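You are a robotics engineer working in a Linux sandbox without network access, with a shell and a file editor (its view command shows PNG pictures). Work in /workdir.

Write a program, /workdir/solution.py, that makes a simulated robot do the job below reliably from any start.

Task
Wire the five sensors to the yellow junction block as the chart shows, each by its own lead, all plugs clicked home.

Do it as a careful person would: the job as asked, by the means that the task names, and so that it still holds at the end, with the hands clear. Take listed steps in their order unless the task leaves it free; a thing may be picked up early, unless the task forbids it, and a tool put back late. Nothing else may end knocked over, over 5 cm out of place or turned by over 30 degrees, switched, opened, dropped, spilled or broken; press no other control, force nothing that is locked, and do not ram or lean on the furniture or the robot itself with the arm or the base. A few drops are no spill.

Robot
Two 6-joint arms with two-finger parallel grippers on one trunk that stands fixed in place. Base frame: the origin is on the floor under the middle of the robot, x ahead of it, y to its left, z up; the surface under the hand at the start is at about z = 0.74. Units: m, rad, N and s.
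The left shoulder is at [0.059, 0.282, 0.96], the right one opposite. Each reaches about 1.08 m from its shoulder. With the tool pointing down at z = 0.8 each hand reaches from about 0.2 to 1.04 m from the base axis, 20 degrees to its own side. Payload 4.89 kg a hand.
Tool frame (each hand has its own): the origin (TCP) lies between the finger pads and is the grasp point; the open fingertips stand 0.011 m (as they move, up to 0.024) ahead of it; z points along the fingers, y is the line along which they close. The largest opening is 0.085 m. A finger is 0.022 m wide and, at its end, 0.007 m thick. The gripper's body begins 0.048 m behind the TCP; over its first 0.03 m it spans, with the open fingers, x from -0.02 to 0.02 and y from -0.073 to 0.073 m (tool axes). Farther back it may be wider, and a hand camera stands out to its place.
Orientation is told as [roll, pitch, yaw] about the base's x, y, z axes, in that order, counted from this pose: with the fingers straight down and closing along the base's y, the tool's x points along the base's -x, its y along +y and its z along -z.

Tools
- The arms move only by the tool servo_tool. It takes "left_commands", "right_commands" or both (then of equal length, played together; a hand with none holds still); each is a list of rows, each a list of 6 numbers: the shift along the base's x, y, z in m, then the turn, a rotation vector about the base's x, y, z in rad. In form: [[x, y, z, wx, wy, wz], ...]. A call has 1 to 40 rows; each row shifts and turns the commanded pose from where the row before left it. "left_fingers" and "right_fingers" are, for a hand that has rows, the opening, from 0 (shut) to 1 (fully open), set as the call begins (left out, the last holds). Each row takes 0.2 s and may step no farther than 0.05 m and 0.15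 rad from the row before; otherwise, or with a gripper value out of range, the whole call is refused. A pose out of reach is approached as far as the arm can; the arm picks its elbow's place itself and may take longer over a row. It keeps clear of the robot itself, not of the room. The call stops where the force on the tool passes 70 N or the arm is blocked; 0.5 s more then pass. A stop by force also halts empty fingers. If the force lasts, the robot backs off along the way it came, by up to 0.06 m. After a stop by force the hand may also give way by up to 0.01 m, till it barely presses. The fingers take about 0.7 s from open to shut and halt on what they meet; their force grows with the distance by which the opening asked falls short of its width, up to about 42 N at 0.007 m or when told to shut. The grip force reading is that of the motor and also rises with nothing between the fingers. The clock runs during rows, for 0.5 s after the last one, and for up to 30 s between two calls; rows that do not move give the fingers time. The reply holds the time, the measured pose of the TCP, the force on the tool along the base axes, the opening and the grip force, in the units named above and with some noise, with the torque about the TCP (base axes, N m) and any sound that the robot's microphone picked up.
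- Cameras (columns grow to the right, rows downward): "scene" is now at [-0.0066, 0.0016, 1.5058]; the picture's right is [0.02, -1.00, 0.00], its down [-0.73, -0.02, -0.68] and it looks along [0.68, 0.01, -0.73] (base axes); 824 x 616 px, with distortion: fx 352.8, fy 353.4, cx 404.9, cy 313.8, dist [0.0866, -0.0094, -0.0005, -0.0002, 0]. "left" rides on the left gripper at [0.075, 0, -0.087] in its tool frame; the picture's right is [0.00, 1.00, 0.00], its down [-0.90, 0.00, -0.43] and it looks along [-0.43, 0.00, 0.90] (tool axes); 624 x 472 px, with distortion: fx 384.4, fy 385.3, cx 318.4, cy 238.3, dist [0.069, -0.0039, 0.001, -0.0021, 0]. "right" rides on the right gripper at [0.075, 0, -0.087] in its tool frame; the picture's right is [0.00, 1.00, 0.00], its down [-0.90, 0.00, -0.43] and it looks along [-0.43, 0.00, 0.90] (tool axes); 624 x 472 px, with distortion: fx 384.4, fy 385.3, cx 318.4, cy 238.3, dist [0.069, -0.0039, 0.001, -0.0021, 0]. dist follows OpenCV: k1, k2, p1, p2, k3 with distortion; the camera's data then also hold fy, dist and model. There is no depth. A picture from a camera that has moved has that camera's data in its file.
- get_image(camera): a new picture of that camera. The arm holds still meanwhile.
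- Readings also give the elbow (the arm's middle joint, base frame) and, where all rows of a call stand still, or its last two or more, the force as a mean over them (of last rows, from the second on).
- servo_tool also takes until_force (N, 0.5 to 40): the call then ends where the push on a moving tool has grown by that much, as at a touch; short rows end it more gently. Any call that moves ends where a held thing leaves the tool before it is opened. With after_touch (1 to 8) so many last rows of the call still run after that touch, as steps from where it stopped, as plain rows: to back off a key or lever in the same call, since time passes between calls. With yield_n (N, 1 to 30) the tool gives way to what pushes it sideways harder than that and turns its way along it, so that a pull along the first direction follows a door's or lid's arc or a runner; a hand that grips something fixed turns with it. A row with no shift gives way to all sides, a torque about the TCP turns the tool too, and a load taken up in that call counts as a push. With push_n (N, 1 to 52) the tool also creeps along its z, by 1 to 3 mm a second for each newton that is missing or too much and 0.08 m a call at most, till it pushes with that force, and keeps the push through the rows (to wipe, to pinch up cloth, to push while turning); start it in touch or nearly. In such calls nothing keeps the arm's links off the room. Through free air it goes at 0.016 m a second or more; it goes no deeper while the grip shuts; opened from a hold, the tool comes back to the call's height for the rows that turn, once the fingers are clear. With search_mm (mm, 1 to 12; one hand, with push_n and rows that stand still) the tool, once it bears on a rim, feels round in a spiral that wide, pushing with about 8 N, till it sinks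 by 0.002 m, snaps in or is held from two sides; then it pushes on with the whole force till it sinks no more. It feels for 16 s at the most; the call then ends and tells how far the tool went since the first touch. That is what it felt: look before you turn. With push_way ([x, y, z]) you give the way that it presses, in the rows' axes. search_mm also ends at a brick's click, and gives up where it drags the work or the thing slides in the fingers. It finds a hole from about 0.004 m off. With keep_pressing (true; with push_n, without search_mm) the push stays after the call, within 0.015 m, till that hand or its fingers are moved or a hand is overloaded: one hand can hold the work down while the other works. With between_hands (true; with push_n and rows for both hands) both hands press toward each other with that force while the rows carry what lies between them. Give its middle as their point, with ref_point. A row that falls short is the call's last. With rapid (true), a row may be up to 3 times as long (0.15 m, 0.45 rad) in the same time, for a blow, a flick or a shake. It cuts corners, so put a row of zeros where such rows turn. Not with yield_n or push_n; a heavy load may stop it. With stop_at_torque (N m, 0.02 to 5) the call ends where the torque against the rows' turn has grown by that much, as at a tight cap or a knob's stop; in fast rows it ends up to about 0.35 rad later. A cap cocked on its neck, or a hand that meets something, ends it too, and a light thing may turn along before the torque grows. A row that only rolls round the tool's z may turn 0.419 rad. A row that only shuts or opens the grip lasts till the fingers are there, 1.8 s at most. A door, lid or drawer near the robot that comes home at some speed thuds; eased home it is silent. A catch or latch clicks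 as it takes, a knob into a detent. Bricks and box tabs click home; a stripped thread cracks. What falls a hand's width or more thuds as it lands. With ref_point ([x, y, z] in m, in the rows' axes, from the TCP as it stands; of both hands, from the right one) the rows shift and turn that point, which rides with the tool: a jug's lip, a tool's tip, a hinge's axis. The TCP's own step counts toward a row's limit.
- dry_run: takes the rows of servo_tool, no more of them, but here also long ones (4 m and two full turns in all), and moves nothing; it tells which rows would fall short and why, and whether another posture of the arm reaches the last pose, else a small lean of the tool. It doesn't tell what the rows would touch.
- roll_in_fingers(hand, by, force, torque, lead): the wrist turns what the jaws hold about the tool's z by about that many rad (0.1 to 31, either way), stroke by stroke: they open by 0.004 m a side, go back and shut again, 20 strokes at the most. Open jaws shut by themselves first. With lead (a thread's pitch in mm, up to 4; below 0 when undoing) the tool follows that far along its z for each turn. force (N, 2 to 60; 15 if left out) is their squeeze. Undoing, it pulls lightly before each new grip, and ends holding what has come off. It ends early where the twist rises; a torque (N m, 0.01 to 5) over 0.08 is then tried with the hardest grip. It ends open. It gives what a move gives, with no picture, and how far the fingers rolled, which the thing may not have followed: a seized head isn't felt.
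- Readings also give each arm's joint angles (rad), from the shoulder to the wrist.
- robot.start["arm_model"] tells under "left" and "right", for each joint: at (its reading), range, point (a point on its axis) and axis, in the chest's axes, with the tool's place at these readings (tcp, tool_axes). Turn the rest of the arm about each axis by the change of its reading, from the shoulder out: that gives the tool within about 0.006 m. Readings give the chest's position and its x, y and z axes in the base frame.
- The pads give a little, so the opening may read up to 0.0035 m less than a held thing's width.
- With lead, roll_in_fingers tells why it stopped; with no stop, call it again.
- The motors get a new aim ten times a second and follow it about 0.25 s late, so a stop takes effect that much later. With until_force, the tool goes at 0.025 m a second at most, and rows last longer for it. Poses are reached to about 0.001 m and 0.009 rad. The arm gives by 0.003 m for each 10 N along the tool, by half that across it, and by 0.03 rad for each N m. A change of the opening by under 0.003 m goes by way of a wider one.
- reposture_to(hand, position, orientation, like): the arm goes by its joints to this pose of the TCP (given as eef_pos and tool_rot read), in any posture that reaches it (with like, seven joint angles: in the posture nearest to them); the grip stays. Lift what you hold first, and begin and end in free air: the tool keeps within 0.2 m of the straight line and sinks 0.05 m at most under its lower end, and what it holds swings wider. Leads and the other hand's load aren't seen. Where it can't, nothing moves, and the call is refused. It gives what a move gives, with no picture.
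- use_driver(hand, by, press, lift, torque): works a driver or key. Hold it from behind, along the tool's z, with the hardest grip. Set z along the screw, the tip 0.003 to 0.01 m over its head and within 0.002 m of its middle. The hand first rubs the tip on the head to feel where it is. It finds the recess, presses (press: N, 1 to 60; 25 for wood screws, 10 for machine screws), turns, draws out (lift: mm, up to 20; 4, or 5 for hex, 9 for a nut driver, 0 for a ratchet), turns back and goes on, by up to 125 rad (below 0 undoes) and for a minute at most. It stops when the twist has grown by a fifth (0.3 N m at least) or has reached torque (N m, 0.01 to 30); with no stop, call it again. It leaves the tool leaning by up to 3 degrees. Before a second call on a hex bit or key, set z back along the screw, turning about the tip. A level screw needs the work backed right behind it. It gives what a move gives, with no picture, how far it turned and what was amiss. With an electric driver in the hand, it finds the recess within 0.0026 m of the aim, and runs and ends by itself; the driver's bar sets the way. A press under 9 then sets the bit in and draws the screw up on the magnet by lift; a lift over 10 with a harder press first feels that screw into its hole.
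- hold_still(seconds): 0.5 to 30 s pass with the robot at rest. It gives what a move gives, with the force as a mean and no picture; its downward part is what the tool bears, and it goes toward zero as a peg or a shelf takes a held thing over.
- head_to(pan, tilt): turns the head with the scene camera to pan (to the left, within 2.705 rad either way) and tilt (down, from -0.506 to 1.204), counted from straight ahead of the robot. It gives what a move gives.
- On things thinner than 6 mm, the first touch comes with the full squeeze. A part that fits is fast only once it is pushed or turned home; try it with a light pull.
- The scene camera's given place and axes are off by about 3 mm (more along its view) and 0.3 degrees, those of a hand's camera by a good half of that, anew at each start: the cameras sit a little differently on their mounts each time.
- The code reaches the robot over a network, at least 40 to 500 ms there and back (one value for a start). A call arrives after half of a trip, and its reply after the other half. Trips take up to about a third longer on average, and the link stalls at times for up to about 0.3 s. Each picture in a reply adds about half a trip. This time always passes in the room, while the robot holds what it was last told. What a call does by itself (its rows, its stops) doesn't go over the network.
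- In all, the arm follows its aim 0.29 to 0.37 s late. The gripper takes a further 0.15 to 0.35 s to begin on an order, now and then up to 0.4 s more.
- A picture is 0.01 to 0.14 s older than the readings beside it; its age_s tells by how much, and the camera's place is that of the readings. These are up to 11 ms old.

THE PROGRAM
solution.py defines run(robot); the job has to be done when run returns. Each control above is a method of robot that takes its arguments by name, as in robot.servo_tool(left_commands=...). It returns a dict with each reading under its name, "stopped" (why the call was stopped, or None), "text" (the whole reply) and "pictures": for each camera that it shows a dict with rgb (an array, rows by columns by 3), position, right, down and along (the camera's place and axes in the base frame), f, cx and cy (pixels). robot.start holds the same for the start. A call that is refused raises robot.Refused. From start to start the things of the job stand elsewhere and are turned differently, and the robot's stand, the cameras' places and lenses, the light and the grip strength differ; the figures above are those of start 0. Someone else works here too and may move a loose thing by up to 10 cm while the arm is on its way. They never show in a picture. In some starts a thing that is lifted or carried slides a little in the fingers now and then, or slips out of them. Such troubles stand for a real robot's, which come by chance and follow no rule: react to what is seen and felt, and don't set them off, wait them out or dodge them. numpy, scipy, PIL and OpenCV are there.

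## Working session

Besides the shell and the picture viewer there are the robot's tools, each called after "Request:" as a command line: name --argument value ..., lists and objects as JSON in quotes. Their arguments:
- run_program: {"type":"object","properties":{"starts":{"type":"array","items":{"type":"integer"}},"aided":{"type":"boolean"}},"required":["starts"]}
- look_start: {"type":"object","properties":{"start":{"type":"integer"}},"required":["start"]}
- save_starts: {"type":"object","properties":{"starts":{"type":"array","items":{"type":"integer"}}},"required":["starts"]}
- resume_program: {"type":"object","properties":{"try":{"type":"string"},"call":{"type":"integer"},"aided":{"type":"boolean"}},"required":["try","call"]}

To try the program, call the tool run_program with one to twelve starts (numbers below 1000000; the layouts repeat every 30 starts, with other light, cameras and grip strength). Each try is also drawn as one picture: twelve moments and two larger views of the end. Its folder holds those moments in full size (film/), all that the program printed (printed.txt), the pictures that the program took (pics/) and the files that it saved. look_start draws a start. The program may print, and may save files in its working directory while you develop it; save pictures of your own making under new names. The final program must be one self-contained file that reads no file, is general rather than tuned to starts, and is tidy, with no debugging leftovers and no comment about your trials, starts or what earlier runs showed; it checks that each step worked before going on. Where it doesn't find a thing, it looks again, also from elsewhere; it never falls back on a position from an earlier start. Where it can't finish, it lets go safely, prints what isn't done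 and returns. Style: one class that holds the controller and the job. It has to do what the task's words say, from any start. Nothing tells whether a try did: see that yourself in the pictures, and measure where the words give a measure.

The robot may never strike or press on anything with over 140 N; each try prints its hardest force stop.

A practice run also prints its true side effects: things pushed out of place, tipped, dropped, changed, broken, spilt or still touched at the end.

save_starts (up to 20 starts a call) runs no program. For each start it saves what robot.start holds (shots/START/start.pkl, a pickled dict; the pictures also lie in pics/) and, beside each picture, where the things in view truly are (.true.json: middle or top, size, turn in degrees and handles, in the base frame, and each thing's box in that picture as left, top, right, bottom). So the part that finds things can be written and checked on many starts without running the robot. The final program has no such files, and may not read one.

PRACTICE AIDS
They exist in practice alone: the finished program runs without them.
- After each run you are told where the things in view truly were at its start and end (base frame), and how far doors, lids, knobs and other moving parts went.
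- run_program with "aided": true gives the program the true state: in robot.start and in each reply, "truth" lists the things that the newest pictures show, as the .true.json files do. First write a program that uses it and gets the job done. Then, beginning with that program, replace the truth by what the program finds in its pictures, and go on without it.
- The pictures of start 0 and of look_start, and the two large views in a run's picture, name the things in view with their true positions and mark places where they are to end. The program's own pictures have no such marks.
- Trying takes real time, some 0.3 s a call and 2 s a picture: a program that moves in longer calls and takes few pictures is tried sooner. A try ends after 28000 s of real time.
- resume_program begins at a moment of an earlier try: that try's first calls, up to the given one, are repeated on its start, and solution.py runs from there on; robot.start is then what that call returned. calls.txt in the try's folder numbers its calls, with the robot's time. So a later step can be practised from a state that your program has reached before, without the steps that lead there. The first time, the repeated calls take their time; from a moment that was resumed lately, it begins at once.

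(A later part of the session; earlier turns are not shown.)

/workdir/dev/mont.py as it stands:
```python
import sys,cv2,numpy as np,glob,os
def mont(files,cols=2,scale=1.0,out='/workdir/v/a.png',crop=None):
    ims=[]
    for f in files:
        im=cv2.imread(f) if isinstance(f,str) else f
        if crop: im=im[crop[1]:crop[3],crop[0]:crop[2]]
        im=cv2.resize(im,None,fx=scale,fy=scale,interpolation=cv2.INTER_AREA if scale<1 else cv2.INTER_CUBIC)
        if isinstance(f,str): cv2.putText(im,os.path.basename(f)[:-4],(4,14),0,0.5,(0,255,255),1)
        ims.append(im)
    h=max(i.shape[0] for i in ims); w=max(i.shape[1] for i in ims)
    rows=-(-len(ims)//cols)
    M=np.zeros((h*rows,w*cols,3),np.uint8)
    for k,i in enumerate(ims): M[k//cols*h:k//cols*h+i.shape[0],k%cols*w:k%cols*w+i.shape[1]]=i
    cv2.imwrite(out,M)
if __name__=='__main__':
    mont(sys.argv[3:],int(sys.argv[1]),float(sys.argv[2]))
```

Request:
run_program --starts '[0,1,2,3,4,6,7,8,9,10,13,17]' --aided true

```text
start 0: the program ran to its end; ended at 745 s after 316 calls; force stops 0; side effects: none; picture: runs/022_start0/film.png
truly, at the start (base frame, m): green lead middle [0.666, 0.263, 0.743]; green plug middle [0.606, 0.153, 0.747], turned 155.0 degrees; green plug middle [0.65, 0.133, 0.747], turned -24.0 degrees; orange lead middle [0.733, -0.331, 0.743]; orange plug middle [0.723, -0.202, 0.747], turned -6.0 degrees; orange plug middle [0.771, -0.208, 0.747], turned -6.0 degrees; black lead middle [0.933, 0.364, 0.743]; black plug middle [0.868, 0.254, 0.747], turned 160.0 degrees; black plug middle [0.913, 0.237, 0.747], turned -20.0 degrees; blue lead middle [0.574, -0.32, 0.743]; blue plug middle [0.626, -0.202, 0.747], turned -35.0 degrees; blue plug middle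 [0.666, -0.23, 0.747], turned -34.0 degrees; red lead middle [0.769, 0.327, 0.743]; red plug middle [0.691, 0.225, 0.747], turned 153.0 degrees; red plug middle [0.734, 0.203, 0.747], turned -27.0 degrees
truly, at the end (base frame, m): green lead middle [0.795, 0.027, 0.821]; green plug middle [0.851, 0.112, 0.819], turned 138.0 degrees; green plug middle [0.716, -0.056, 0.789], turned 96.0 degrees; orange lead middle [0.82, 0.118, 0.838]; orange plug middle [0.716, 0.112, 0.789], turned 105.0 degrees; orange plug middle [0.85, 0.056, 0.819], turned -1.0 degrees; black lead middle [0.798, -0.074, 0.813]; black plug middle [0.85, 0.0, 0.819], turned 133.0 degrees; black plug middle [0.716, -0.113, 0.789], turned 36.0 degrees; blue lead middle [0.79, -0.009, 0.819]; blue plug middle [0.716, 0.056, 0.789], turned 2.0 degrees; blue plug middle [0.848, -0.056, 0.823], turned 4.0 degrees; red lead middle [0.836, -0.013, 0.841]; red plug middle [0.85, -0.112, 0.819], turned 43.0 degrees; red plug middle [0.716, 0.0, 0.789], turned 124.0 degrees
plugged 10 t 744.8

start 1: the program ran to its end; ended at 777 s after 319 calls; force stops 0; side effects: none; picture: runs/022_start1/film.png
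truly, at the start (base frame, m): green lead middle [0.549, 0.324, 0.743]; green plug middle [0.518, 0.199, 0.747], turned 176.0 degrees; green plug middle [0.566, 0.197, 0.747], turned -3.0 degrees; orange lead middle [0.731, -0.381, 0.745]; orange plug middle [0.677, -0.267, 0.747], turned 32.0 degrees; orange plug middle [0.719, -0.262, 0.748], turned -162.0 degrees; black lead middle [0.834, 0.327, 0.743]; black plug middle [0.773, 0.214, 0.747], turned 162.0 degrees; black plug middle [0.818, 0.199, 0.747], turned -18.0 degrees; blue lead middle [0.604, -0.33, 0.743]; blue plug middle [0.531, -0.219, 0.747], turned 26.0 degrees; blue plug middle [0.578, -0.209, 0.747], turned -158.0 degrees; red lead middle [0.617, 0.364, 0.743]; red plug middle [0.604, 0.236, 0.747], turned -175.0 degrees; red plug middle [0.652, 0.24, 0.747], turned 5.0 degrees; wiring chart middle [0.937, -0.09, 0.873], turned -97.0 degrees
truly, at the end (base frame, m): green lead middle [0.734, 0.004, 0.833]; green plug middle [0.75, 0.112, 0.819], turned 129.0 degrees; green plug middle [0.616, -0.056, 0.789], turned -25.0 degrees; orange lead middle [0.722, 0.109, 0.803]; orange plug middle [0.751, 0.056, 0.819], turned -96.0 degrees; orange plug middle [0.615, 0.113, 0.791], turned -122.0 degrees; black lead middle [0.685, -0.037, 0.804]; black plug middle [0.75, -0.001, 0.819], turned 124.0 degrees; black plug middle [0.616, -0.112, 0.789], turned 91.0 degrees; blue lead middle [0.732, 0.024, 0.848]; blue plug middle [0.75, -0.056, 0.819], turned 7.0 degrees; blue plug middle [0.616, 0.055, 0.789], turned 177.0 degrees; red lead middle [0.688, 0.04, 0.784]; red plug middle [0.662, -0.087, 0.748], turned 131.0 degrees; red plug middle [0.616, 0.001, 0.79], turned 124.0 degrees
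plugged 10 t 777.2

start 2: the program ran to its end; ended at 857 s after 336 calls; force stops 0; side effects: none; picture: runs/022_start2/film.png
truly, at the start (base frame, m): green lead middle [0.657, 0.176, 0.744]; green plug middle [0.628, 0.049, 0.747], turned 3.0 degrees; green plug middle [0.676, 0.051, 0.747], turned 4.0 degrees; orange lead middle [0.766, -0.334, 0.746]; orange plug middle [0.811, -0.213, 0.747], turned 149.0 degrees; orange plug middle [0.851, -0.24, 0.747], turned 147.0 degrees; black lead middle [0.965, 0.308, 0.743]; black plug middle [0.875, 0.216, 0.747], turned 146.0 degrees; black plug middle [0.915, 0.19, 0.747], turned -33.0 degrees; blue lead middle [0.712, -0.354, 0.743]; blue plug middle [0.635, -0.252, 0.747], turned 26.0 degrees; blue plug middle [0.677, -0.231, 0.747], turned -157.0 degrees; red lead middle [0.73, 0.277, 0.743]; red plug middle [0.668, 0.164, 0.747], turned 161.0 degrees; red plug middle [0.713, 0.149, 0.747], turned -18.0 degrees
truly, at the end (base frame, m): green lead middle [0.887, -0.038, 0.822]; green plug middle [0.766, -0.106, 0.789], turned 73.0 degrees; green plug middle [0.901, 0.061, 0.819], turned 149.0 degrees; orange lead middle [0.885, 0.06, 0.821]; orange plug middle [0.767, 0.061, 0.789], turned 117.0 degrees; orange plug middle [0.9, 0.006, 0.819], turned 3.0 degrees; black lead middle [0.823, -0.103, 0.807]; black plug middle [0.9, -0.05, 0.819], turned -24.0 degrees; black plug middle [0.766, -0.162, 0.789], turned -29.0 degrees; blue lead middle [0.881, -0.028, 0.833]; blue plug middle [0.901, -0.106, 0.819], turned 12.0 degrees; blue plug middle [0.766, 0.006, 0.789], turned -161.0 degrees; red lead middle [0.88, -0.061, 0.831]; red plug middle [0.766, -0.05, 0.789],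 turned 138.0 degrees; red plug middle [0.9, -0.162, 0.819], turned -14.0 degrees
plugged 10 t 856.8

start 3: the program ran to its end; ended at 807 s after 301 calls; force stops 0; side effects: none; picture: runs/022_start3/film.png
truly, at the start (base frame, m): green lead middle [0.575, 0.355, 0.744]; green plug middle [0.514, 0.241, 0.747], turned -14.0 degrees; green plug middle [0.565, 0.227, 0.747], turned -19.0 degrees; orange lead middle [0.677, -0.284, 0.743]; orange plug middle [0.677, -0.155, 0.747], turned -11.0 degrees; orange plug middle [0.725, -0.164, 0.747], turned -10.0 degrees; black lead middle [0.777, 0.357, 0.743]; black plug middle [0.7, 0.254, 0.747], turned 153.0 degrees; black plug middle [0.743, 0.233, 0.747], turned -26.0 degrees; blue lead middle [0.511, -0.268, 0.743]; blue plug middle [0.537, -0.142, 0.747], turned -23.0 degrees; blue plug middle [0.582, -0.16, 0.747], turned 157.0 degrees; red lead middle [0.582, 0.434, 0.745]; red plug middle [0.617, 0.308, 0.747], turned -156.0 degrees; red plug middle [0.659, 0.334, 0.748], turned -139.0 degrees
truly, at the end (base frame, m): green lead middle [0.732, 0.069, 0.836]; green plug middle [0.75, 0.162, 0.819], turned -49.0 degrees; green plug middle [0.616, -0.006, 0.789], turned -47.0 degrees; orange lead middle [0.721, 0.162, 0.81]; orange plug middle [0.616, 0.162, 0.789], turned 123.0 degrees; orange plug middle [0.75, 0.106, 0.819], turned 87.0 degrees; black lead middle [0.733, -0.036, 0.816]; black plug middle [0.616, -0.062, 0.789], turned 71.0 degrees; black plug middle [0.75, 0.05, 0.819], turned 129.0 degrees; blue lead middle [0.736, 0.073, 0.841]; blue plug middle [0.616, 0.106, 0.789], turned 128.0 degrees; blue plug middle [0.751, -0.006, 0.819], turned 5.0 degrees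; red lead middle [0.734, 0.035, 0.824]; red plug middle [0.75, -0.062, 0.819], turned 121.0 degrees; red plug middle [0.616, 0.05, 0.789], turned 121.0 degrees
plugged 10 t 807.0

start 4: the program ran to its end; ended at 829 s after 334 calls; force stops 0; side effects: none; picture: runs/022_start4/film.png
truly, at the start (base frame, m): green lead middle [0.502, 0.326, 0.743]; green plug middle [0.49, 0.198, 0.747], turned -175.0 degrees; green plug middle [0.538, 0.203, 0.747], turned 6.0 degrees; orange lead middle [0.766, -0.306, 0.743]; orange plug middle [0.732, -0.182, 0.747], turned 5.0 degrees; orange plug middle [0.779, -0.178, 0.747], turned 5.0 degrees; black lead middle [0.767, 0.402, 0.744]; black plug middle [0.784, 0.279, 0.747], turned -160.0 degrees; black plug middle [0.831, 0.285, 0.747], turned 19.0 degrees; blue lead middle [0.516, -0.198, 0.743]; blue plug middle [0.481, -0.074, 0.747], turned 5.0 degrees; blue plug middle [0.529, -0.07, 0.747], turned -175.0 degrees; red lead middle [0.7, 0.365, 0.746]; red plug middle [0.668, 0.24, 0.747], turned -4.0 degrees; red plug middle [0.714, 0.239, 0.747], turned -1.0 degrees
truly, at the end (base frame, m): green lead middle [0.736, 0.062, 0.82]; green plug middle [0.616, -0.006, 0.789], turned 60.0 degrees; green plug middle [0.75, 0.161, 0.819], turned 141.0 degrees; orange lead middle [0.72, 0.163, 0.823]; orange plug middle [0.75, 0.106, 0.823], turned 105.0 degrees; orange plug middle [0.617, 0.161, 0.789], turned 148.0 degrees; black lead middle [0.738, -0.033, 0.829]; black plug middle [0.616, -0.062, 0.789], turned 95.0 degrees; black plug middle [0.75, 0.049, 0.819], turned 127.0 degrees; blue lead middle [0.733, 0.06, 0.85]; blue plug middle [0.75, -0.006, 0.819], turned -14.0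 degrees; blue plug middle [0.614, 0.106, 0.789], turned -144.0 degrees; red lead middle [0.731, 0.034, 0.823]; red plug middle [0.616, 0.05, 0.789], turned 137.0 degrees; red plug middle [0.75, -0.062, 0.819], turned 11.0 degrees
plugged 10 t 828.6

start 6: the program ran to its end; ended at 861 s after 349 calls; force stops 0; side effects: none; picture: runs/022_start6/film.png
truly, at the start (base frame, m): green lead middle [0.541, 0.281, 0.743]; green plug middle [0.474, 0.171, 0.747], turned -21.0 degrees; green plug middle [0.518, 0.154, 0.747], turned -21.0 degrees; orange lead middle [0.611, -0.425, 0.743]; orange plug middle [0.652, -0.303, 0.747], turned -29.0 degrees; orange plug middle [0.694, -0.327, 0.747], turned -29.0 degrees; black lead middle [0.766, 0.242, 0.743]; black plug middle [0.713, 0.125, 0.747], turned 166.0 degrees; black plug middle [0.76, 0.114, 0.747], turned -13.0 degrees; blue lead middle [0.41, -0.33, 0.743]; blue plug middle [0.435, -0.204, 0.747], turned -23.0 degrees; blue plug middle [0.48, -0.222, 0.747], turned -23.0 degrees; red lead middle [0.612, 0.261, 0.743]; red plug middle [0.57, 0.14, 0.747], turned 172.0 degrees; red plug middle [0.618, 0.133, 0.747], turned -7.0 degrees; wiring chart middle [0.887, -0.228, 0.873], turned -95.0 degrees
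truly, at the end (base frame, m): green lead middle [0.682, -0.097, 0.841]; green plug middle [0.7, 0.012, 0.819], turned 133.0 degrees; green plug middle [0.566, -0.156, 0.789], turned -16.0 degrees; orange lead middle [0.682, 0.018, 0.816]; orange plug middle [0.566, 0.012, 0.789], turned 75.0 degrees; orange plug middle [0.7, -0.044, 0.819], turned 93.0 degrees; black lead middle [0.684, -0.189, 0.811]; black plug middle [0.7, -0.1, 0.819], turned 111.0 degrees; black plug middle [0.566, -0.212, 0.789], turned -31.0 degrees; blue lead middle [0.668, -0.06, 0.863]; blue plug middle [0.566, -0.045, 0.789], turned 80.0 degrees; blue plug middle [0.7, -0.156, 0.819], turned -174.0 degrees; red lead middle [0.686, -0.12, 0.828]; red plug middle [0.7, -0.212, 0.819], turned 30.0 degrees; red plug middle [0.566, -0.1, 0.789], turned 97.0 degrees
plugged 10 t 860.4

start 7: the program ran to its end; ended at 814 s after 319 calls; force stops 0; side effects: none; picture: runs/022_start7/film.png
truly, at the start (base frame, m): green lead middle [0.479, 0.361, 0.743]; green plug middle [0.497, 0.234, 0.747], turned -162.0 degrees; green plug middle [0.542, 0.25, 0.747], turned 19.0 degrees; orange lead middle [0.634, -0.271, 0.743]; orange plug middle [0.682, -0.152, 0.747], turned -33.0 degrees; orange plug middle [0.722, -0.178, 0.747], turned -32.0 degrees; black lead middle [0.701, 0.313, 0.743]; black plug middle [0.715, 0.188, 0.747], turned -177.0 degrees; black plug middle [0.762, 0.197, 0.747], turned 19.0 degrees; blue lead middle [0.485, -0.317, 0.743]; blue plug middle [0.531, -0.197, 0.747], turned -32.0 degrees; blue plug middle [0.572, -0.223, 0.747], turned 148.0 degrees; red lead middle [0.68, 0.395, 0.745]; red plug middle [0.587, 0.311, 0.747], turned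 149.0 degrees; red plug middle [0.665, 0.255, 0.748], turned 177.0 degrees
truly, at the end (base frame, m): green lead middle [0.735, 0.012, 0.821]; green plug middle [0.616, -0.056, 0.789], turned 66.0 degrees; green plug middle [0.75, 0.112, 0.819], turned 132.0 degrees; orange lead middle [0.723, 0.103, 0.812]; orange plug middle [0.616, 0.112, 0.789], turned 25.0 degrees; orange plug middle [0.75, 0.055, 0.819], turned 73.0 degrees; black lead middle [0.733, -0.08, 0.838]; black plug middle [0.749, 0.0, 0.819], turned 125.0 degrees; black plug middle [0.616, -0.112, 0.789], turned 8.0 degrees; blue lead middle [0.73, 0.026, 0.864]; blue plug middle [0.616, 0.056, 0.789], turned 164.0 degrees; blue plug middle [0.748, -0.056, 0.823], turned -6.0 degrees; red lead middle [0.686, 0.062, 0.808]; red plug middle [0.726, -0.043, 0.808], turned 131.0 degrees; red plug middle [0.616, 0.001, 0.79], turned 106.0 degrees
plugged 10 t 814.1

start 8: the program ran to its end; ended at 806 s after 328 calls; force stops 0; side effects: none; picture: runs/022_start8/film.png
truly, at the start (base frame, m): green lead middle [0.584, 0.153, 0.743]; green plug middle [0.535, 0.037, 0.747], turned 161.0 degrees; green plug middle [0.581, 0.022, 0.747], turned -18.0 degrees; orange lead middle [0.678, -0.381, 0.743]; orange plug middle [0.72, -0.258, 0.747], turned -34.0 degrees; orange plug middle [0.76, -0.285, 0.747], turned -34.0 degrees; black lead middle [0.824, 0.196, 0.743]; black plug middle [0.755, 0.087, 0.747], turned 158.0 degrees; black plug middle [0.8, 0.07, 0.747], turned -22.0 degrees; blue lead middle [0.582, -0.463, 0.743]; blue plug middle [0.605, -0.336, 0.747], turned -21.0 degrees; blue plug middle [0.65, -0.354, 0.747], turned 159.0 degrees; red lead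 middle [0.654, 0.226, 0.743]; red plug middle [0.612, 0.105, 0.747], turned 171.0 degrees; red plug middle [0.659, 0.098, 0.747], turned -8.0 degrees
truly, at the end (base frame, m): green lead middle [0.757, -0.082, 0.851]; green plug middle [0.8, 0.012, 0.819], turned 127.0 degrees; green plug middle [0.666, -0.156, 0.789], turned 21.0 degrees; orange lead middle [0.785, 0.016, 0.841]; orange plug middle [0.666, 0.013, 0.789], turned 104.0 degrees; orange plug middle [0.8, -0.044, 0.819], turned 2.0 degrees; black lead middle [0.779, -0.188, 0.82]; black plug middle [0.8, -0.1, 0.819], turned 120.0 degrees; black plug middle [0.666, -0.211, 0.789], turned -34.0 degrees; blue lead middle [0.781, -0.088, 0.853]; blue plug middle [0.666, -0.044, 0.789], turned 59.0 degrees; blue plug middle [0.8, -0.156, 0.819], turned -6.0 degrees; red lead middle [0.786, -0.111, 0.837]; red plug middle [0.8, -0.212, 0.819], turned 28.0 degrees; red plug middle [0.667, -0.1, 0.789], turned 121.0 degrees
plugged 10 t 806.3

start 9: the program ran to its end; ended at 797 s after 321 calls; force stops 0; side effects: none; picture: runs/022_start9/film.png
truly, at the start (base frame, m): green lead middle [0.646, 0.39, 0.743]; green plug middle [0.604, 0.269, 0.747], turned 171.0 degrees; green plug middle [0.652, 0.262, 0.747], turned -8.0 degrees; orange lead middle [0.799, -0.334, 0.743]; orange plug middle [0.789, -0.206, 0.747], turned -6.0 degrees; orange plug middle [0.837, -0.211, 0.747], turned -6.0 degrees; black lead middle [0.776, 0.432, 0.745]; black plug middle [0.826, 0.313, 0.748], turned 21.0 degrees; black plug middle [0.862, 0.339, 0.747], turned 33.0 degrees; blue lead middle [0.634, -0.294, 0.743]; blue plug middle [0.675, -0.172, 0.747], turned -29.0 degrees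; blue plug middle [0.717, -0.196, 0.747], turned 150.0 degrees; red lead middle [0.759, 0.373, 0.743]; red plug middle [0.727, 0.248, 0.747], turned 0.0 degrees; red plug middle [0.776, 0.246, 0.747], turned -3.0 degrees
truly, at the end (base frame, m): green lead middle [0.835, 0.05, 0.832]; green plug middle [0.716, -0.006, 0.789], turned 23.0 degrees; green plug middle [0.85, 0.162, 0.819], turned 138.0 degrees; orange lead middle [0.815, 0.16, 0.805]; orange plug middle [0.85, 0.107, 0.819], turned 88.0 degrees; orange plug middle [0.716, 0.162, 0.789], turned 139.0 degrees; black lead middle [0.836, -0.027, 0.824]; black plug middle [0.716, -0.062, 0.789], turned 95.0 degrees; black plug middle [0.85, 0.05, 0.819], turned 139.0 degrees; blue lead middle [0.796, 0.055, 0.831]; blue plug middle [0.715, 0.106, 0.789], turned 6.0 degrees; blue plug middle [0.85, -0.005, 0.826], turned 1.0 degrees; red lead middle [0.838, 0.03, 0.825]; red plug middle [0.85, -0.062, 0.819], turned 76.0 degrees; red plug middle [0.716, 0.05, 0.789], turned 127.0 degrees
plugged 10 t 796.9

start 10: the program ran to its end; ended at 918 s after 343 calls; force stops 0; side effects: none; picture: runs/022_start10/film.png
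truly, at the start (base frame, m): green lead middle [0.658, 0.286, 0.744]; green plug middle [0.57, 0.188, 0.747], turned 148.0 degrees; green plug middle [0.617, 0.168, 0.747], turned -33.0 degrees; orange lead middle [0.701, -0.382, 0.743]; orange plug middle [0.682, -0.255, 0.747], turned -2.0 degrees; orange plug middle [0.73, -0.256, 0.747], turned -2.0 degrees; black lead middle [0.778, 0.265, 0.743]; black plug middle [0.743, 0.142, 0.747], turned 174.0 degrees; black plug middle [0.791, 0.137, 0.747], turned -5.0 degrees; blue lead middle [0.604, -0.28, 0.743]; blue plug middle [0.541, -0.168, 0.747], turned 19.0 degrees; blue plug middle [0.586, -0.153, 0.747], turned -162.0 degrees; red lead middle [0.684, 0.304, 0.746]; red plug middle [0.659, 0.182, 0.748], turned -10.0 degrees; red plug middle [0.702, 0.174, 0.747], turned -1.0 degrees
truly, at the end (base frame, m): green lead middle [0.733, -0.022, 0.807]; green plug middle [0.666, -0.106, 0.789], turned -74.0 degrees; green plug middle [0.799, 0.063, 0.819], turned 152.0 degrees; orange lead middle [0.763, 0.07, 0.802]; orange plug middle [0.801, 0.005, 0.819], turned 95.0 degrees; orange plug middle [0.666, 0.062, 0.789], turned 142.0 degrees; black lead middle [0.738, -0.088, 0.802]; black plug middle [0.8, -0.049, 0.821], turned 120.0 degrees; black plug middle [0.666, -0.162, 0.789], turned 89.0 degrees; blue lead middle [0.769, -0.047, 0.821]; blue plug middle [0.8, -0.106, 0.819], turned 6.0 degrees; blue plug middle [0.666, 0.006, 0.789], turned 147.0 degrees; red lead middle [0.784, -0.062, 0.823]; red plug middle [0.8, -0.162, 0.819], turned 29.0 degrees; red plug middle [0.666, -0.05, 0.789], turned 135.0 degrees
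plugged 10 t 918.0

start 13: the program ran to its end; ended at 845 s after 322 calls; force stops 0; side effects: none; picture: runs/022_start13/film.png
truly, at the start (base frame, m): green lead middle [0.742, 0.417, 0.743]; green plug middle [0.654, 0.324, 0.747], turned 147.0 degrees; green plug middle [0.695, 0.298, 0.747], turned -32.0 degrees; orange lead middle [0.81, -0.251, 0.743]; orange plug middle [0.848, -0.128, 0.747], turned -28.0 degrees; orange plug middle [0.891, -0.151, 0.747], turned -28.0 degrees; black lead middle [0.848, 0.303, 0.743]; black plug middle [0.82, 0.178, 0.747], turned 179.0 degrees; black plug middle [0.868, 0.177, 0.747], turned -1.0 degrees; blue lead middle [0.685, -0.307, 0.743]; blue plug middle [0.681, -0.178, 0.747], turned -9.0 degrees; blue plug middle [0.729, -0.186, 0.747], turned 171.0 degrees; red lead middle [0.839, 0.387, 0.745]; red plug middle [0.794, 0.266, 0.747], turned 171.0 degrees; red plug middle [0.842, 0.259, 0.747], turned 169.0 degrees
truly, at the end (base frame, m): green lead middle [0.88, 0.06, 0.823]; green plug middle [0.9, 0.162, 0.819], turned 143.0 degrees; green plug middle [0.766, -0.006, 0.789], turned 7.0 degrees; orange lead middle [0.849, 0.134, 0.806]; orange plug middle [0.766, 0.162, 0.789], turned 50.0 degrees; orange plug middle [0.901, 0.106, 0.819], turned 4.0 degrees; black lead middle [0.888, -0.028, 0.831]; black plug middle [0.766, -0.062, 0.789], turned 95.0 degrees; black plug middle [0.899, 0.05, 0.821], turned 146.0 degrees; blue lead middle [0.846, 0.048, 0.832]; blue plug middle [0.765, 0.105, 0.789], turned 54.0 degrees; blue plug middle [0.9, -0.006, 0.819], turned 5.0 degrees; red lead middle [0.884, 0.037, 0.826]; red plug middle [0.9, -0.062, 0.819], turned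 90.0 degrees; red plug middle [0.766, 0.05, 0.789], turned 120.0 degrees
plugged 10 t 844.5

start 17: the program ran to its end; ended at 899 s after 352 calls; force stops 0; side effects: none; picture: runs/022_start17/film.png
truly, at the start (base frame, m): green lead middle [0.525, 0.389, 0.743]; green plug middle [0.556, 0.264, 0.747], turned -155.0 degrees; green plug middle [0.6, 0.285, 0.747], turned 25.0 degrees; orange lead middle [0.788, -0.313, 0.743]; orange plug middle [0.714, -0.208, 0.747], turned 25.0 degrees; orange plug middle [0.758, -0.188, 0.747], turned 25.0 degrees; black lead middle [0.732, 0.284, 0.743]; black plug middle [0.712, 0.157, 0.747], turned -178.0 degrees; black plug middle [0.76, 0.159, 0.747], turned 2.0 degrees; blue lead middle [0.497, -0.26, 0.741]; blue plug middle [0.54, -0.139, 0.747], turned -31.0 degrees; blue plug middle [0.581, -0.163, 0.747], turned -31.0 degrees; red lead middle [0.641, 0.428, 0.743]; red plug middle [0.683, 0.307, 0.747], turned -150.0 degrees; red plug middle [0.725, 0.33, 0.747], turned 30.0 degrees
truly, at the end (base frame, m): green lead middle [0.733, 0.096, 0.809]; green plug middle [0.8, 0.162, 0.819], turned 124.0 degrees; green plug middle [0.666, -0.006, 0.789], turned 103.0 degrees; orange lead middle [0.761, 0.159, 0.8]; orange plug middle [0.8, 0.107, 0.819], turned 86.0 degrees; orange plug middle [0.666, 0.163, 0.789], turned 170.0 degrees; black lead middle [0.788, -0.039, 0.828]; black plug middle [0.666, -0.062, 0.789], turned 77.0 degrees; black plug middle [0.8, 0.05, 0.819], turned 121.0 degrees; blue lead middle [0.746, 0.043, 0.807]; blue plug middle [0.666, 0.105, 0.789], turned 18.0 degrees; blue plug middle [0.8, -0.006, 0.819], turned 15.0 degrees; red lead middle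 [0.755, 0.01, 0.808]; red plug middle [0.666, 0.05, 0.789], turned 113.0 degrees; red plug middle [0.8, -0.062, 0.819], turned 85.0 degrees
plugged 10 t 899.1
```

```bash
cd /workdir; for s in 0 1 4 7 9 10 13; do echo "== $s"; grep -E "STEP.*(, |True)|touch|searched|push|pull|TROUBLE|!|tight" runs/022_start$s/log.txt | sed -E "s/ +/ /g; s/STEP ([a-z]+) .*(True|False)/\n\1/" | cut -d' ' -f1,4- | tr '\n' ' ' | sed -E "s/ (green|red|blue|black|orange)/\n\1/g" | cut -c1-250; echo; done
```

```text
== 0
 
black  touch 0.0066 [ 1. 0.6 -0.1]  push True 0.0125 [ 1.1 -1.4 2.8] [0.0005 0. ]  pull True 0.0125 0.0124 [-0.8 0.3 -1. ]  
black  touch 0.0013 [-0.7 -1.4 0.1]  searched  push True 0.0117 [-0.1 -0.6 1.2] [-0.0006 -0.0009]  pull True 0.0117 0.0117 [-1. 0.3 -1.1]  
red  touch 0.0016 [0. 0.6 0.1]  searched  push True 0.0125 [-0.9 -0.7 1.8] [0.0012 0.0008]  pull True 0.0125 0.0124 [ 0. 0.7 -1.4]  
red  touch 0.007 [-1.2 -0.3 6.2]  push True 0.0133 [ 1.2 -0.8 0.7] [ 0.0003 -0.0001]  pull True 0.0133 0.0131 [-0.6 0.4 -1.2]  
green  touch 0.0068 [0. 2.2 4.6]  push True 0.0131 [-0.8 1.7 1.7] [ 0.0004 -0.0002]  pull True 0.013 0.0129 [ 0.5 0. -1. ]  
green  touch 0.0053 [0.5 0. 1. ]  push True 0.0113 [0.3 0.8 1.2] [0.0001 0.0005]  pull True 0.0113 0.0113 [ 1. -0.7 0. ]  
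orange  touch 0.0061 [ 0.4 -0.6 1.2]  push True 0.0125 [ 0.8 -0.3 2.4] [0.0001 0.0001]  pull True 0.0125 0.0124 [ 0.3 -0.8 -1.4]  
orange  touch 0.0064 [1.6 0. 0.8]  push True 0.0118 [ 1.2 -0.3 -0.3] [0.0004 0.0001]  pull True 0.0118 0.0116 [ 0.1 -0.3 -1.4]  
blue  touch 0.006 [-0.9 0.5 0.4]  searched  push False 0.0088 [ 0.1 -0.7 1.6] [-0.0042 0. ]  pull True 0.0088 0.0086 [-0.7 -0.2 -1.5]  
blue  touch 0.0059 [ 0.5 -1. 0.8]  push True 0.0122 [ 0.1 -2. 0. ] [ 0.0001 -0.0003]  pull True 0.0123 0.0123 [ 0.9 0.8 -0.2] 

== 1
 
red  touch 0.0068 [0.2 0.6 5.5]  push True 0.013 [0. 1.4 4.2] [-0.0003 0.0007]  pull True 0.0129 0.0129 [ 3.2 0.5 -0.3]  
red  touch 0.0066 [ 0.8 -0.3 -1.3]  push True 0.0124 [ 1.1 -1. 1. ] [0.0003 0.0003]  pull True 0.0124 0.0124 [-0.3 0.4 0.2]  
black  touch 0.0046 [ 0.8 0.3 -1.8]  push True 0.0108 [0.1 1.7 0.4] [0.0004 0.0003]  pull True 0.0108 0.0107 [ 0.2 1.1 -0.8]  
black  ! ['heard: pop']  touch 0.0056 [-0.5 1.3 -0.9]  push True 0.0128 [-0.7 1.4 -0.6] [0.0002 0.0005]  pull True 0.0128 0.0128 [-1. 0.2 0.3]  
green  touch 0.0057 [1.4 0.8 0.4]  push True 0.0118 [ 0.8 0.4 -0.2] [-0.0004 0.0008]  pull True 0.0118 0.0118 [ 0.6 3.1 -0.1]  
green  touch 0.0066 [0.7 1.2 0.2]  push True 0.0126 [1.6 2.5 1.2] [-0.0007 0.0004]  pull True 0.0126 0.0125 [-0.8 -0.2 -1.4]  
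orange  touch 0.005 [-0.4 0.5 -0.8]  push True 0.0109 [-3.4 -0.3 0.8] [0.0006 0.0003]  pull True 0.0109 0.0108 [ 1. 1.1 -0.4]  
orange  touch 0.0038 [-1. -0.6 -0.3]  searched  push False 0.0088 [ 0.7 -0.1 7.1] [-0.0001 -0.0006]  pull True 0.0089 0.0089 [0.4 0.4 0.2]  
blue  touch 0.005 [0.3 0.3 1.6]  push True 0.011 [ 0.8 -1.1 0.7] [-0.0002 0.0006]  pull True 0.011 0.0109 [-1. -1.2 -0.4]  
blue  touch 0.0028 [0.2 1.6 0.2]  searched  push True 0.0109 [-0.1 0.5 0.9] [ 0. -0.]  pull True 0.0109 0.011 [-3.1 0.5 -0.2] 

== 4
 
green  touch 0.0052 [ 1.6 0.8 -2.2]  push True 0.0116 [ 1.2 -0.5 0. ] [0.0002 0.0001]  pull True 0.0116 0.0114 [ 0.4 0.6 -0.2]  
green  touch 0.0055 [-1.3 0. -2.3]  push True 0.0119 [-2.7 0.4 0.5] [-0.0002 0.0002]  pull True 0.012 0.012 [-0.8 -0.5 0. ]  
red  touch 0.0065 [0.1 0.9 1.6]  push True 0.0123 [1.7 1.5 1.4] [-0. 0.0002]  pull True 0.0123 0.0122 [-0.2 0. -1.2]  
red  touch 0.0035 [ 1. -1. 0.4]  searched  push True 0.0108 [-0.7 1. 0.3] [ 0.0003 -0.0003]  pull True 0.0108 0.0107 [-0.5 1.2 -1.1]  ! stopped in row 8 (left hand): the held thing left the tool; the commanded pose is now the ['heard: thud']  TROUBLE
black  touch 0.0045 [ 1. -0.4 -1. ]  push True 0.0106 [ 1.3 -1.3 -0.2] [0.0004 0.0001]  pull True 0.0106 0.0105 [ 0.6 0.5 -0.6]  
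black  touch 0.0074 [ 1.6 0.2 -0.6]  push True 0.0126 [ 0. -0.2 0.3] [-0.0003 0.0002]  pull True 0.0126 0.0126 [ 0.1 -1.3 0.2]  
orange  touch 0.0036 [ 0.8 0.3 -0.2]  searched  push False 0.0089 [ 3.5 -2.3 9. ] [-0.0009 -0.0006]  pull True 0.0088 0.0086 [ 0.1 1.3 -0.9]  
orange  touch 0.0059 [ 0.2 0.2 -1.1]  push True 0.0115 [ 0.5 2.8 -0.9] [0. 0.0001]  pull True 0.0115 0.0114 [ 3.3 1.1 -0.2]  
blue  touch 0.0015 [-0.8 0. -0.1]  searched  push True 0.0115 [-0.5 -0.1 2.5] [0.0002 0.0004]  pull True 0.0115 0.0114 [-0.9 -0.1 -0.6]  
blue  touch 0.0011 [-0.4 -0.6 -0.1]  searched  push True 0.011 [-0.1 -0.2 0.9] [-0.0034 0.0001]  pull True 0.011 0.011 [-1.1 0.6 -1. ] 

== 7
 
green  touch 0.0062 [ 1.4 -0.2 1.1]  push True 0.0175 [-1. -0.2 19.7] [-0.0002 -0. ]  pull True 0.0176 0.0176 [ 0.1 0.7 -0.1]  
green  touch 0.0056 [ 1.4 0.1 -0.4]  push True 0.0116 [0.4 0.4 1.5] [0.0003 0.0001]  pull True 0.0116 0.0115 [ 0.2 -0.2 -0.2]  
red  touch 0.0061 [ 0.4 -0.1 0.9]  push True 0.0121 [1.6 3.2 0.7] [-0.0002 0.0001]  pull True 0.0121 0.0119 [-0.6 0.3 -1.5]  
red  touch 0.001 [-0.1 0.1 1.2]  searched  push True 0.0116 [ 0.1 -0.8 2.2] [-0.0009 0.0016]  pull True 0.0116 0.0115 [-1.2 1.1 -1.7]  
black  touch 0.0063 [ 0.2 -0.8 1.2]  push True 0.0165 [ 0.2 -1.5 20.9] [-0.001 0.001]  pull True 0.0166 0.0164 [ 0.8 0.8 -1.6]  
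black  ! ['heard: pop']  touch 0.005 [ 0.4 -0.4 1.5]  push True 0.0113 [1. 0.5 1.2] [ 0.0004 -0. ]  pull True 0.0113 0.0111 [-1.1 -0.5 -1.7]  
orange  touch 0.0006 [0.4 0.3 0.9]  searched  push True 0.0109 [0.8 0.2 2. ] [-0.0002 -0.0018]  pull True 0.0109 0.0109 [-1.1 -0.4 -1.2]  
orange  touch 0.0048 [ 0.3 -1. -2.2]  push True 0.0113 [ 0.7 -2. 0.6] [ 0.0001 -0.0003]  pull True 0.0113 0.0113 [0. 0.1 0. ]  
blue  touch 0.0053 [-0.4 -0.2 0.8]  searched  push False 0.0091 [-1.3 2.4 7.6] [-0.002 0.0001]  pull True 0.0091 0.0088 [-2.5 -0.9 -1.3]  
blue  touch 0.0056 [-1.5 -1.1 1. ]  push True 0.0115 [ 1.8 -1.1 1.7] [-0.0007 0.0002]  pull True 0.0114 0.0112 [-0.8 -0.6 -1.9] 

== 9
 
black  touch 0.0056 [ 1. -0.5 1. ]  push True 0.0115 [ 0.8 -1.2 3.3] [0. 0.0001]  pull True 0.0116 0.0115 [-0.5 1.8 -0.9]  
black  touch 0.0029 [ 0.1 -0.8 -0.8]  searched  push True 0.0122 [ 1.3 -2. 1.3] [0.0009 0.0006]  pull True 0.0122 0.0122 [-1.7 -0.6 -0.6]  
red  touch 0.0061 [ 1.2 3.1 -1. ]  push True 0.0127 [0.8 3. 3. ] [0.0009 0.0006]  pull True 0.0127 0.0126 [-1.2 -0.1 -0.8]  
red  touch 0.0062 [ 0.6 -1.3 0.9]  push True 0.0122 [-3. -0.1 1.2] [0.0002 0.0002]  pull True 0.0122 0.0122 [-0.5 0.7 -0.8]  
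green  touch 0.007 [ 1.2 -0.2 0.6]  push True 0.0131 [ 0.3 -1.6 2.7] [ 0.0001 -0.0003]  pull True 0.0131 0.0129 [-0.5 0.3 -1.5]  
green  touch 0.0056 [ 0.6 -0.2 -0.6]  push True 0.0111 [ 1.6 0. -0.7] [ 0.0001 -0.0003]  pull True 0.0111 0.0113 [-0.8 -0.9 -0.8]  
orange  touch 0.0064 [ 0.3 0.8 -0.6]  push True 0.0127 [-0.4 0.7 1.6] [0.0005 0.0005]  pull True 0.0127 0.0125 [ 0.5 -0.6 -1.6]  
orange  touch 0.0065 [0.5 0.3 0.6]  push True 0.0124 [-0.5 -1.4 0.2] [ 0.0001 -0.0001]  pull True 0.0124 0.0124 [-0.5 0. -1.4]  
blue  touch 0.0071 [-0.2 -0.7 4.1]  searched  push False 0.0113 [-0.7 0.2 2.2] [0.0006 0.0008]  pull False 0.0108 0.0026 [-0.7 -0.6 0. ]  TROUBLE the
blue plug did not click home  
blue  touch 0.0002 [ 0. -0.6 1.8]  searched  push False 0.0114 [-0.2 -0.2 2.3] [-0.001 0.0002]  pull True 0.0107 0.0085 [-0.8 -0.2 1.2]  
blue  touch 0.0039 [-0.9 -1.4 1.3]  searched  push True 0.011 [-0.1 -1.2 1.2] [-0.0007 -0.001 ]  pull True 0.011 0.011 [-0.8 -0.3 -0.9] 

== 10
 
black  touch 0.0039 [ 0.7 -0.3 -0.7]  searched  push False 0.0094 [-0.1 0.9 6.3] [-0.0013 0.0033]  pull True 0.0094 0.0094 [0.8 0. 0.1]  
black  touch 0.0021 [-2.4 0.3 -0.3]  searched  push True 0.0119 [0.5 0.4 0.7] [-0.0008 -0.0006]  pull True 0.0119 0.0118 [-2. -0.6 -0.5]  
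red  touch 0.0056 [1. 0.6 1.2]  push True 0.012 [0.7 0.1 1.8] [-0.0001 -0.0005]  pull True 0.012 0.0119 [-0.2 0. -1.1]  
red  touch 0.0056 [-0.2 0.8 -0.1]  push True 0.0117 [ 2.5 -2.6 1.6] [-0.0003 0.0006]  pull True 0.0117 0.0116 [ 0.2 1.2 -2. ]  
green  
green  touch 0.0064 [ 3.3 -0.4 0.7]  push True 0.0119 [-0.6 1. 3.1] [ 0.0007 -0.0003]  pull True 0.0119 0.0119 [-0.5 1.1 -0.6]  
green  touch 0.0049 [ 0. 0.9 -3. ]  push True 0.0113 [-0.2 1.8 1.8] [0.0003 0.001 ]  pull True 0.0113 0.0111 [ 0.2 -1.1 -0.9]  
orange  touch 0.0029 [0.6 0.1 0.2]  searched  push True 0.0103 [-0.3 1.3 1.5] [ 0.0013 -0.0018]  pull True 0.0103 0.0101 [-1. -0.4 -1.4]  
orange  touch 0.0067 [ 1.1 -0.8 0.2]  push True 0.0124 [0.8 0.8 1. ] [-0. 0.0006]  pull True 0.0124 0.0123 [ 2.3 0. -0.9]  
blue  touch 0.0047 [0.8 0.6 1.5]  push True 0.011 [2.3 0.5 0.4] [0.0001 0.0001]  pull True 0.0109 0.011 [-1.5 0.1 -0.9]  
blue  touch 0.0056 [ 0.1 -0.8 -2.4]  push True 0.0119 [-1.6 -1.5 1.6] [0.0005 0.0004]  pull True 0.0119 0.0119 [-0.3 0.9 -0.7] 

== 13
 
red  touch 0.0021 [2. 1.8 0. ]  searched  push True 0.0122 [-2.5 -0.8 3. ] [0.001 0.001]  pull True 0.0122 0.0121 [-1.2 0.1 -2. ]  
red  touch 0.0056 [ 0.9 -0.6 0.1]  push True 0.0115 [ 1.1 -0.7 0.7] [ 0.0001 -0.0002]  pull True 0.0115 0.0115 [ 3.1 0.6 -0.6]  
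green  touch 0.0057 [ 0.8 -0.4 0.3]  push True 0.0117 [0.6 0. 1.8] [-0. -0.]  pull True 0.0117 0.0116 [-0.2 0.4 -1.1]  
green  touch 0.0062 [ 0.4 -1.6 4. ]  push True 0.0121 [-0.7 1. 2.9] [ 0.0004 -0.0001]  pull True 0.012 0.012 [-0.2 -0.1 0.2]  FETCH {cost=12.0119 colour=black hand=left place=[0.8683 0.248 0.7634] pull=[-0.0706 0.202 0. ]}  
black  touch 0.0038 [ 0.7 -0.8 -0.4]  searched  push False 0.0091 [1.4 1.3 8.4] [-0.0008 0.0006]  pull True 0.0091 0.0092 [-0.1 0.7 -1. ]  
black  touch 0.0064 [ 0.5 0.8 -0.3]  push True 0.0121 [2. 1.4 0.6] [ 0.0003 -0.0003]  pull True 0.0121 0.012 [ 0. -0.1 -1.3]  
blue  touch 0.0051 [ 0.9 -0.8 1.4]  push True 0.0112 [ 0.5 -0.3 2.4] [0.001 0.0006]  pull True 0.0112 0.0112 [4.3 0.1 1.1]  
blue  touch 0.0032 [ 0.5 -0.2 0.7]  searched  push True 0.0104 [0.4 1.2 1.4] [-0.0019 -0.0005]  pull True 0.0104 0.0104 [-0.9 1.2 -1.5]  
orange  touch 0.005 [ 0.6 -0.4 0.3]  push True 0.0112 [ 0.3 -1.6 2.3] [0.0003 0.0007]  pull True 0.0111 0.0111 [-0.8 0.6 -1.8]  
orange  touch 0.0004 [-0.5 0.5 0.7]  searched  push True 0.011 [-1.3 -0.1 3.7] [-0.0007 0.0001]  pull True 0.0111 0.011 [-0.1 0.4 -0.5] 
```

```bash
cd /workdir; for s in 1 7; do grep -B7 -A2 "pop" runs/022_start$s/log.txt | cut -c1-150; echo; done; grep -A9 "STEP blue \['left', 'right" runs/022_start9/log.txt | cut -c1-150 | head -24; ls runs/022_start1/film runs/022_start9/pics | tr '\n' ' ' | sed 's/[0-9]*_[a-z]*.json//g' | cut -c1-1500; head -3 runs/022_start1/calls.txt | cut -c1-300
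```

```text
 264.1 c105   leaning right ('port', 4) 22.5 0.0124 0.0773
 279.6 c112   held over [ 1.2 -0.1  1.5] tilt 0.4 1 width 0.0149
 285.0 c114   touch 0.0046 [ 0.8  0.3 -1.8]
 290.2 c115   push True 0.0108 [0.1 1.7 0.4] [0.0004 0.0003]
 291.6 c116   pull True 0.0108 0.0107 [ 0.2  1.1 -0.8]
 295.2 c118 STEP black ['right'] True
 295.2 c118   leaning right ('port', 4) 22.5 0.0124 0.0773
 295.2 c119    !  ['heard: pop']
 307.8 c125   held over [-0.2 -0.7 -0.5] tilt 0.4 1 width 0.0147
 313.1 c127   touch 0.0056 [-0.5  1.3 -0.9]

 412.8 c161   leaning right ('port', 4) 22.5 0.0124 0.0776
 426.8 c168   held over [-0.2 -0.6  0. ] tilt 0.3 1 width 0.0149
 432.9 c170   touch 0.0063 [ 0.2 -0.8  1.2]
 438.2 c171   push True 0.0165 [ 0.2 -1.5 20.9] [-0.001  0.001]
 444.1 c175   pull True 0.0166 0.0164 [ 0.8  0.8 -1.6]
 448.0 c177 STEP black ['right'] True
 448.0 c177   leaning right ('port', 4) 22.5 0.0124 0.0776
 448.0 c178    !  ['heard: pop']
 461.1 c184   held over [0.1 0.2 0.6] tilt 0.3 1 width 0.0144
 466.6 c186   touch 0.005 [ 0.4 -0.4  1.5]

runs/022_start1/film: 00_0s.png 01_29s.png 02_77s.png 03_106s.png 04_135s.png 05_173s.png 06_248s.png 07_310s.png 08_395s.png 09_492s.png 10_656s.png 11_777s.png  runs/022_start9/pics:  000_left.png  000_right.png  000_scene.png  003_scene.png  005_left.png  008_left.png  011_left.png  015_right.png  017_right.png  020_right.png  024_left.png  027_left.png  031_left.png  039_left.png  049_right.png  052_right.png  054_right.png  062_right.png  072_left.png  090_right.png  103_left.png  105_left.png  111_left.png  120_right.png  122_right.png  124_right.png  130_right.png  139_right.png  156_left.png  166_left.png  168_left.png  175_left.png  183_right.png  185_right.png  188_right.png  194_right.png  203_left.png  218_right.png  228_left.png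  231_right.png  234_right.png  241_right.png  249_left.png  251_left.png  253_left.png  259_left.png  267_right.png  281_left.png  291_right.png  294_right.png  302_right.png  309_left.png  312_left.png  314_left.png  321_left.png  328_right.png  342_right.png  357_left.png  366_left.png 
1 2.0 s servo_tool
2 4.7 s servo_tool
3 4.8 s get_image
```

```bash
cd /workdir; ls runs/022_start1/pics/*.png | sed 's/.*\///' | tr '\n' ' ' | cut -c1-600; echo; grep -E "STEP blue|held over|push|TROUBLE" runs/022_start9/log.txt | tail -11 | cut -c1-120; P=runs/022_start1; python dev/mont.py 3 0.62 $P/film/06_248s.png $P/film/07_310s.png $(ls $P/pics/1[23]*.png | head -4)
```

```text
000_left.png 000_right.png 000_scene.png 003_scene.png 005_left.png 008_left.png 011_left.png 015_right.png 017_right.png 020_right.png 024_left.png 027_left.png 030_left.png 039_left.png 049_right.png 052_right.png 054_right.png 063_right.png 072_right.png 091_left.png 100_left.png 103_left.png 111_left.png 119_right.png 122_right.png 124_right.png 130_right.png 139_left.png 153_right.png 164_left.png 166_left.png 174_left.png 182_right.png 184_right.png 186_right.png 193_right.png 201_left.png 218_right.png 229_left.png 232_right.png 234_right.png 242_right.png 250_left.png 252_left.png 254_

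 639.3 c261 STEP blue ['right'] False
 686.3 c279 STEP blue ['right', 'left'] False
 700.4 c285   held over [-0.7  0.   0.6] tilt 0.2 1 width 0.0149
 720.0 c289   push False 0.0113 [-0.7  0.2  2.2] [0.0006 0.0008]
 726.2 c292 TROUBLE the blue plug did not click home
 726.2 c292 STEP blue ['right', 'left'] False
 731.9 c298   held over [-1.4  0.1 -1.2] tilt 0.2 2 width 0.0149
 746.3 c301   push False 0.0114 [-0.2 -0.2  2.3] [-0.001   0.0002]
 755.1 c307 STEP blue ['left'] True
 765.3 c312   held over [ 1.3 -0.2  0.7] tilt 0.1 1 width 0.0148
 779.7 c315   push True 0.011 [-0.1 -1.2  1.2] [-0.0007 -0.001 ]
```

View /workdir/v/a.png

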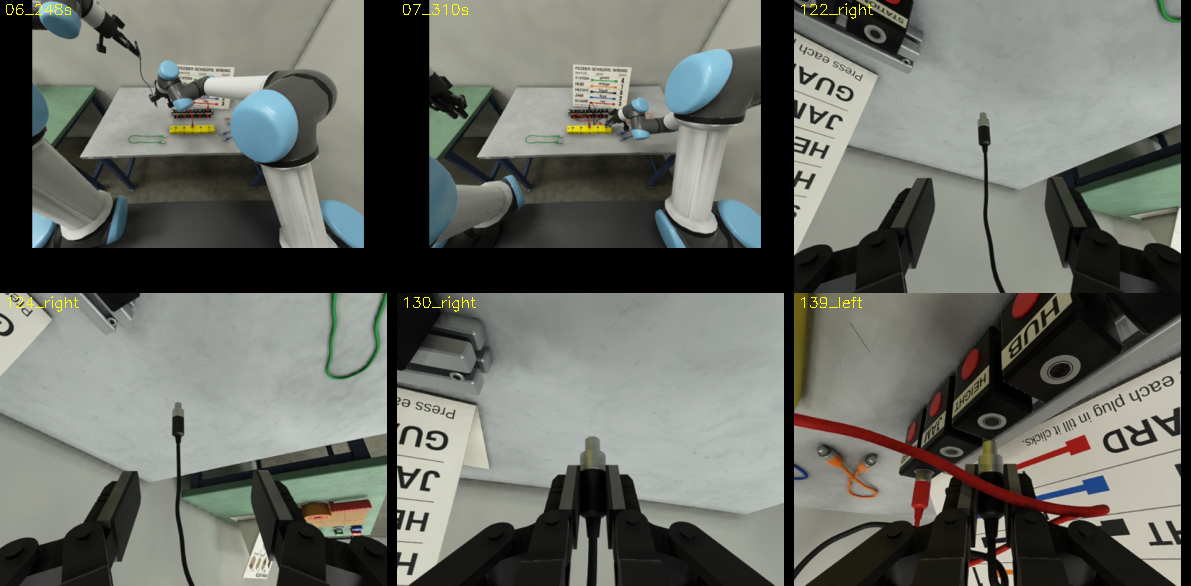

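```bash
cd /workdir/dev; cat > over.py <<'E'
import pickle,sys
from mont import mont
import cv2
ims=[]
for a in sys.argv[3:]:
    run,call=a.split(':')
    H=pickle.load(open(f'/workdir/runs/{run}/held.pkl','rb'))
    for h in H:
        if h['tag']!='grip' and (call=='all' or h['call']==int(call)):
            im=h['view'].rgb[...,::-1].copy(); cv2.putText(im,f"{run} c{h['call']} {h['hand']} {h['held'].colour}",(4,18),0,0.7,(0,255,255),2); ims.append(im)
mont(ims,int(sys.argv[1]),float(sys.argv[2]))
E
for s in 0 7; do grep -E "held over" ../runs/022_start$s/log.txt | tail -2 | head -1 | cut -c1-30; done; python over.py 3 0.8 022_start1:112 022_start7:168 022_start9:285 022_start9:298 022_start0:$(grep -E "held over" ../runs/022_start0/log.txt | tail -2 | head -1 | awk '{print substr($2,2)}') 022_start7:$(grep -E "held over" ../runs/022_start7/log.txt | tail -2 | head -1 | awk '{print substr($2,2)}')
```

```text
 676.2 c291   held over [0.1 0
 733.0 c289   held over [1.  0
```

View /workdir/v/a.png

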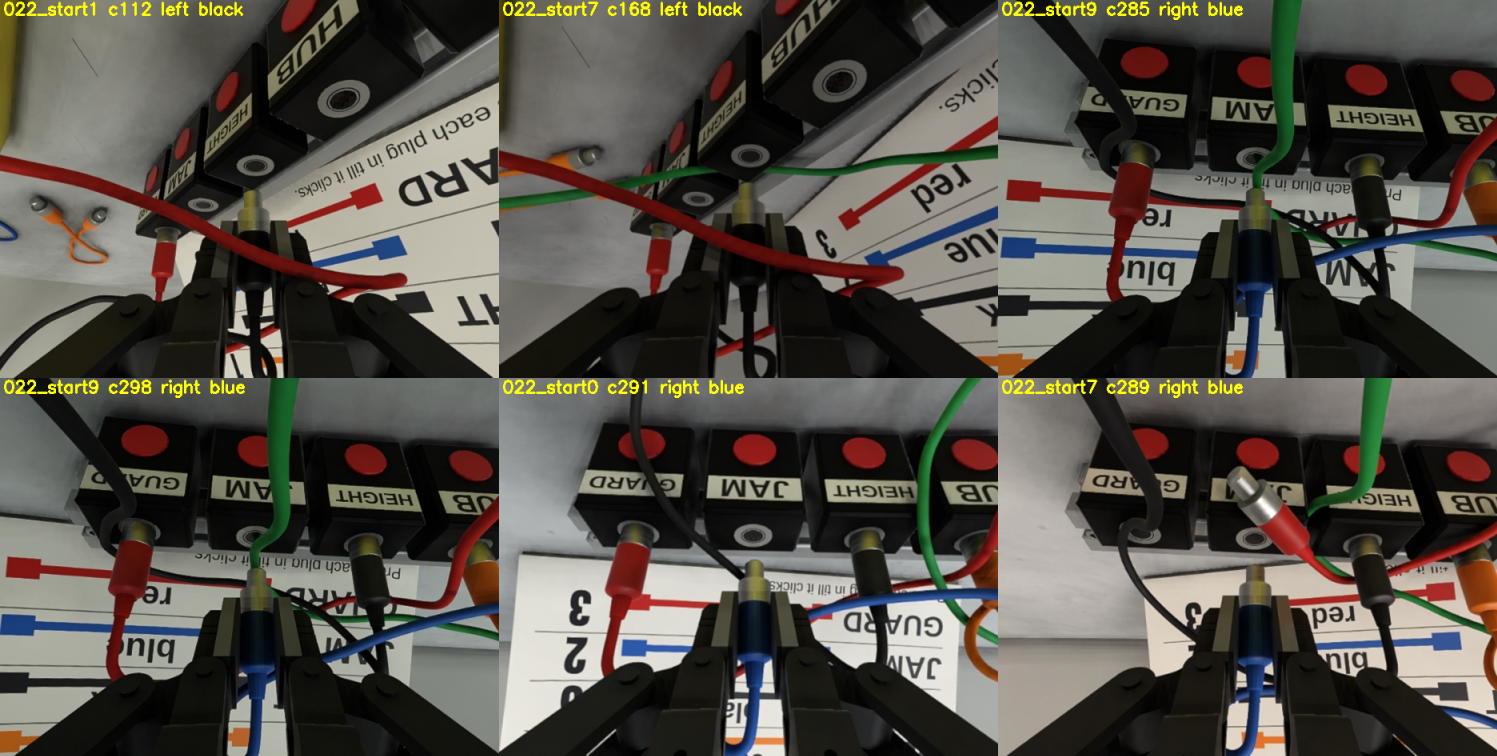

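```bash
cd /workdir; python dev/mont.py 3 0.8 $(for s in 2 3 6 8 17 10; do ls runs/022_start$s/pics/*left.png | tail -1; done); for s in 2 3 6 8 17 10; do grep FETCH runs/022_start$s/log.txt | grep -oE "colour=[a-z]+" | cut -d= -f2 | tr '\n' ' '; echo; done
```

```text
green red black orange blue orange 
black red green blue orange 
black red green orange blue 
black red green orange blue 
green red black black orange blue 
black red green orange blue 
```

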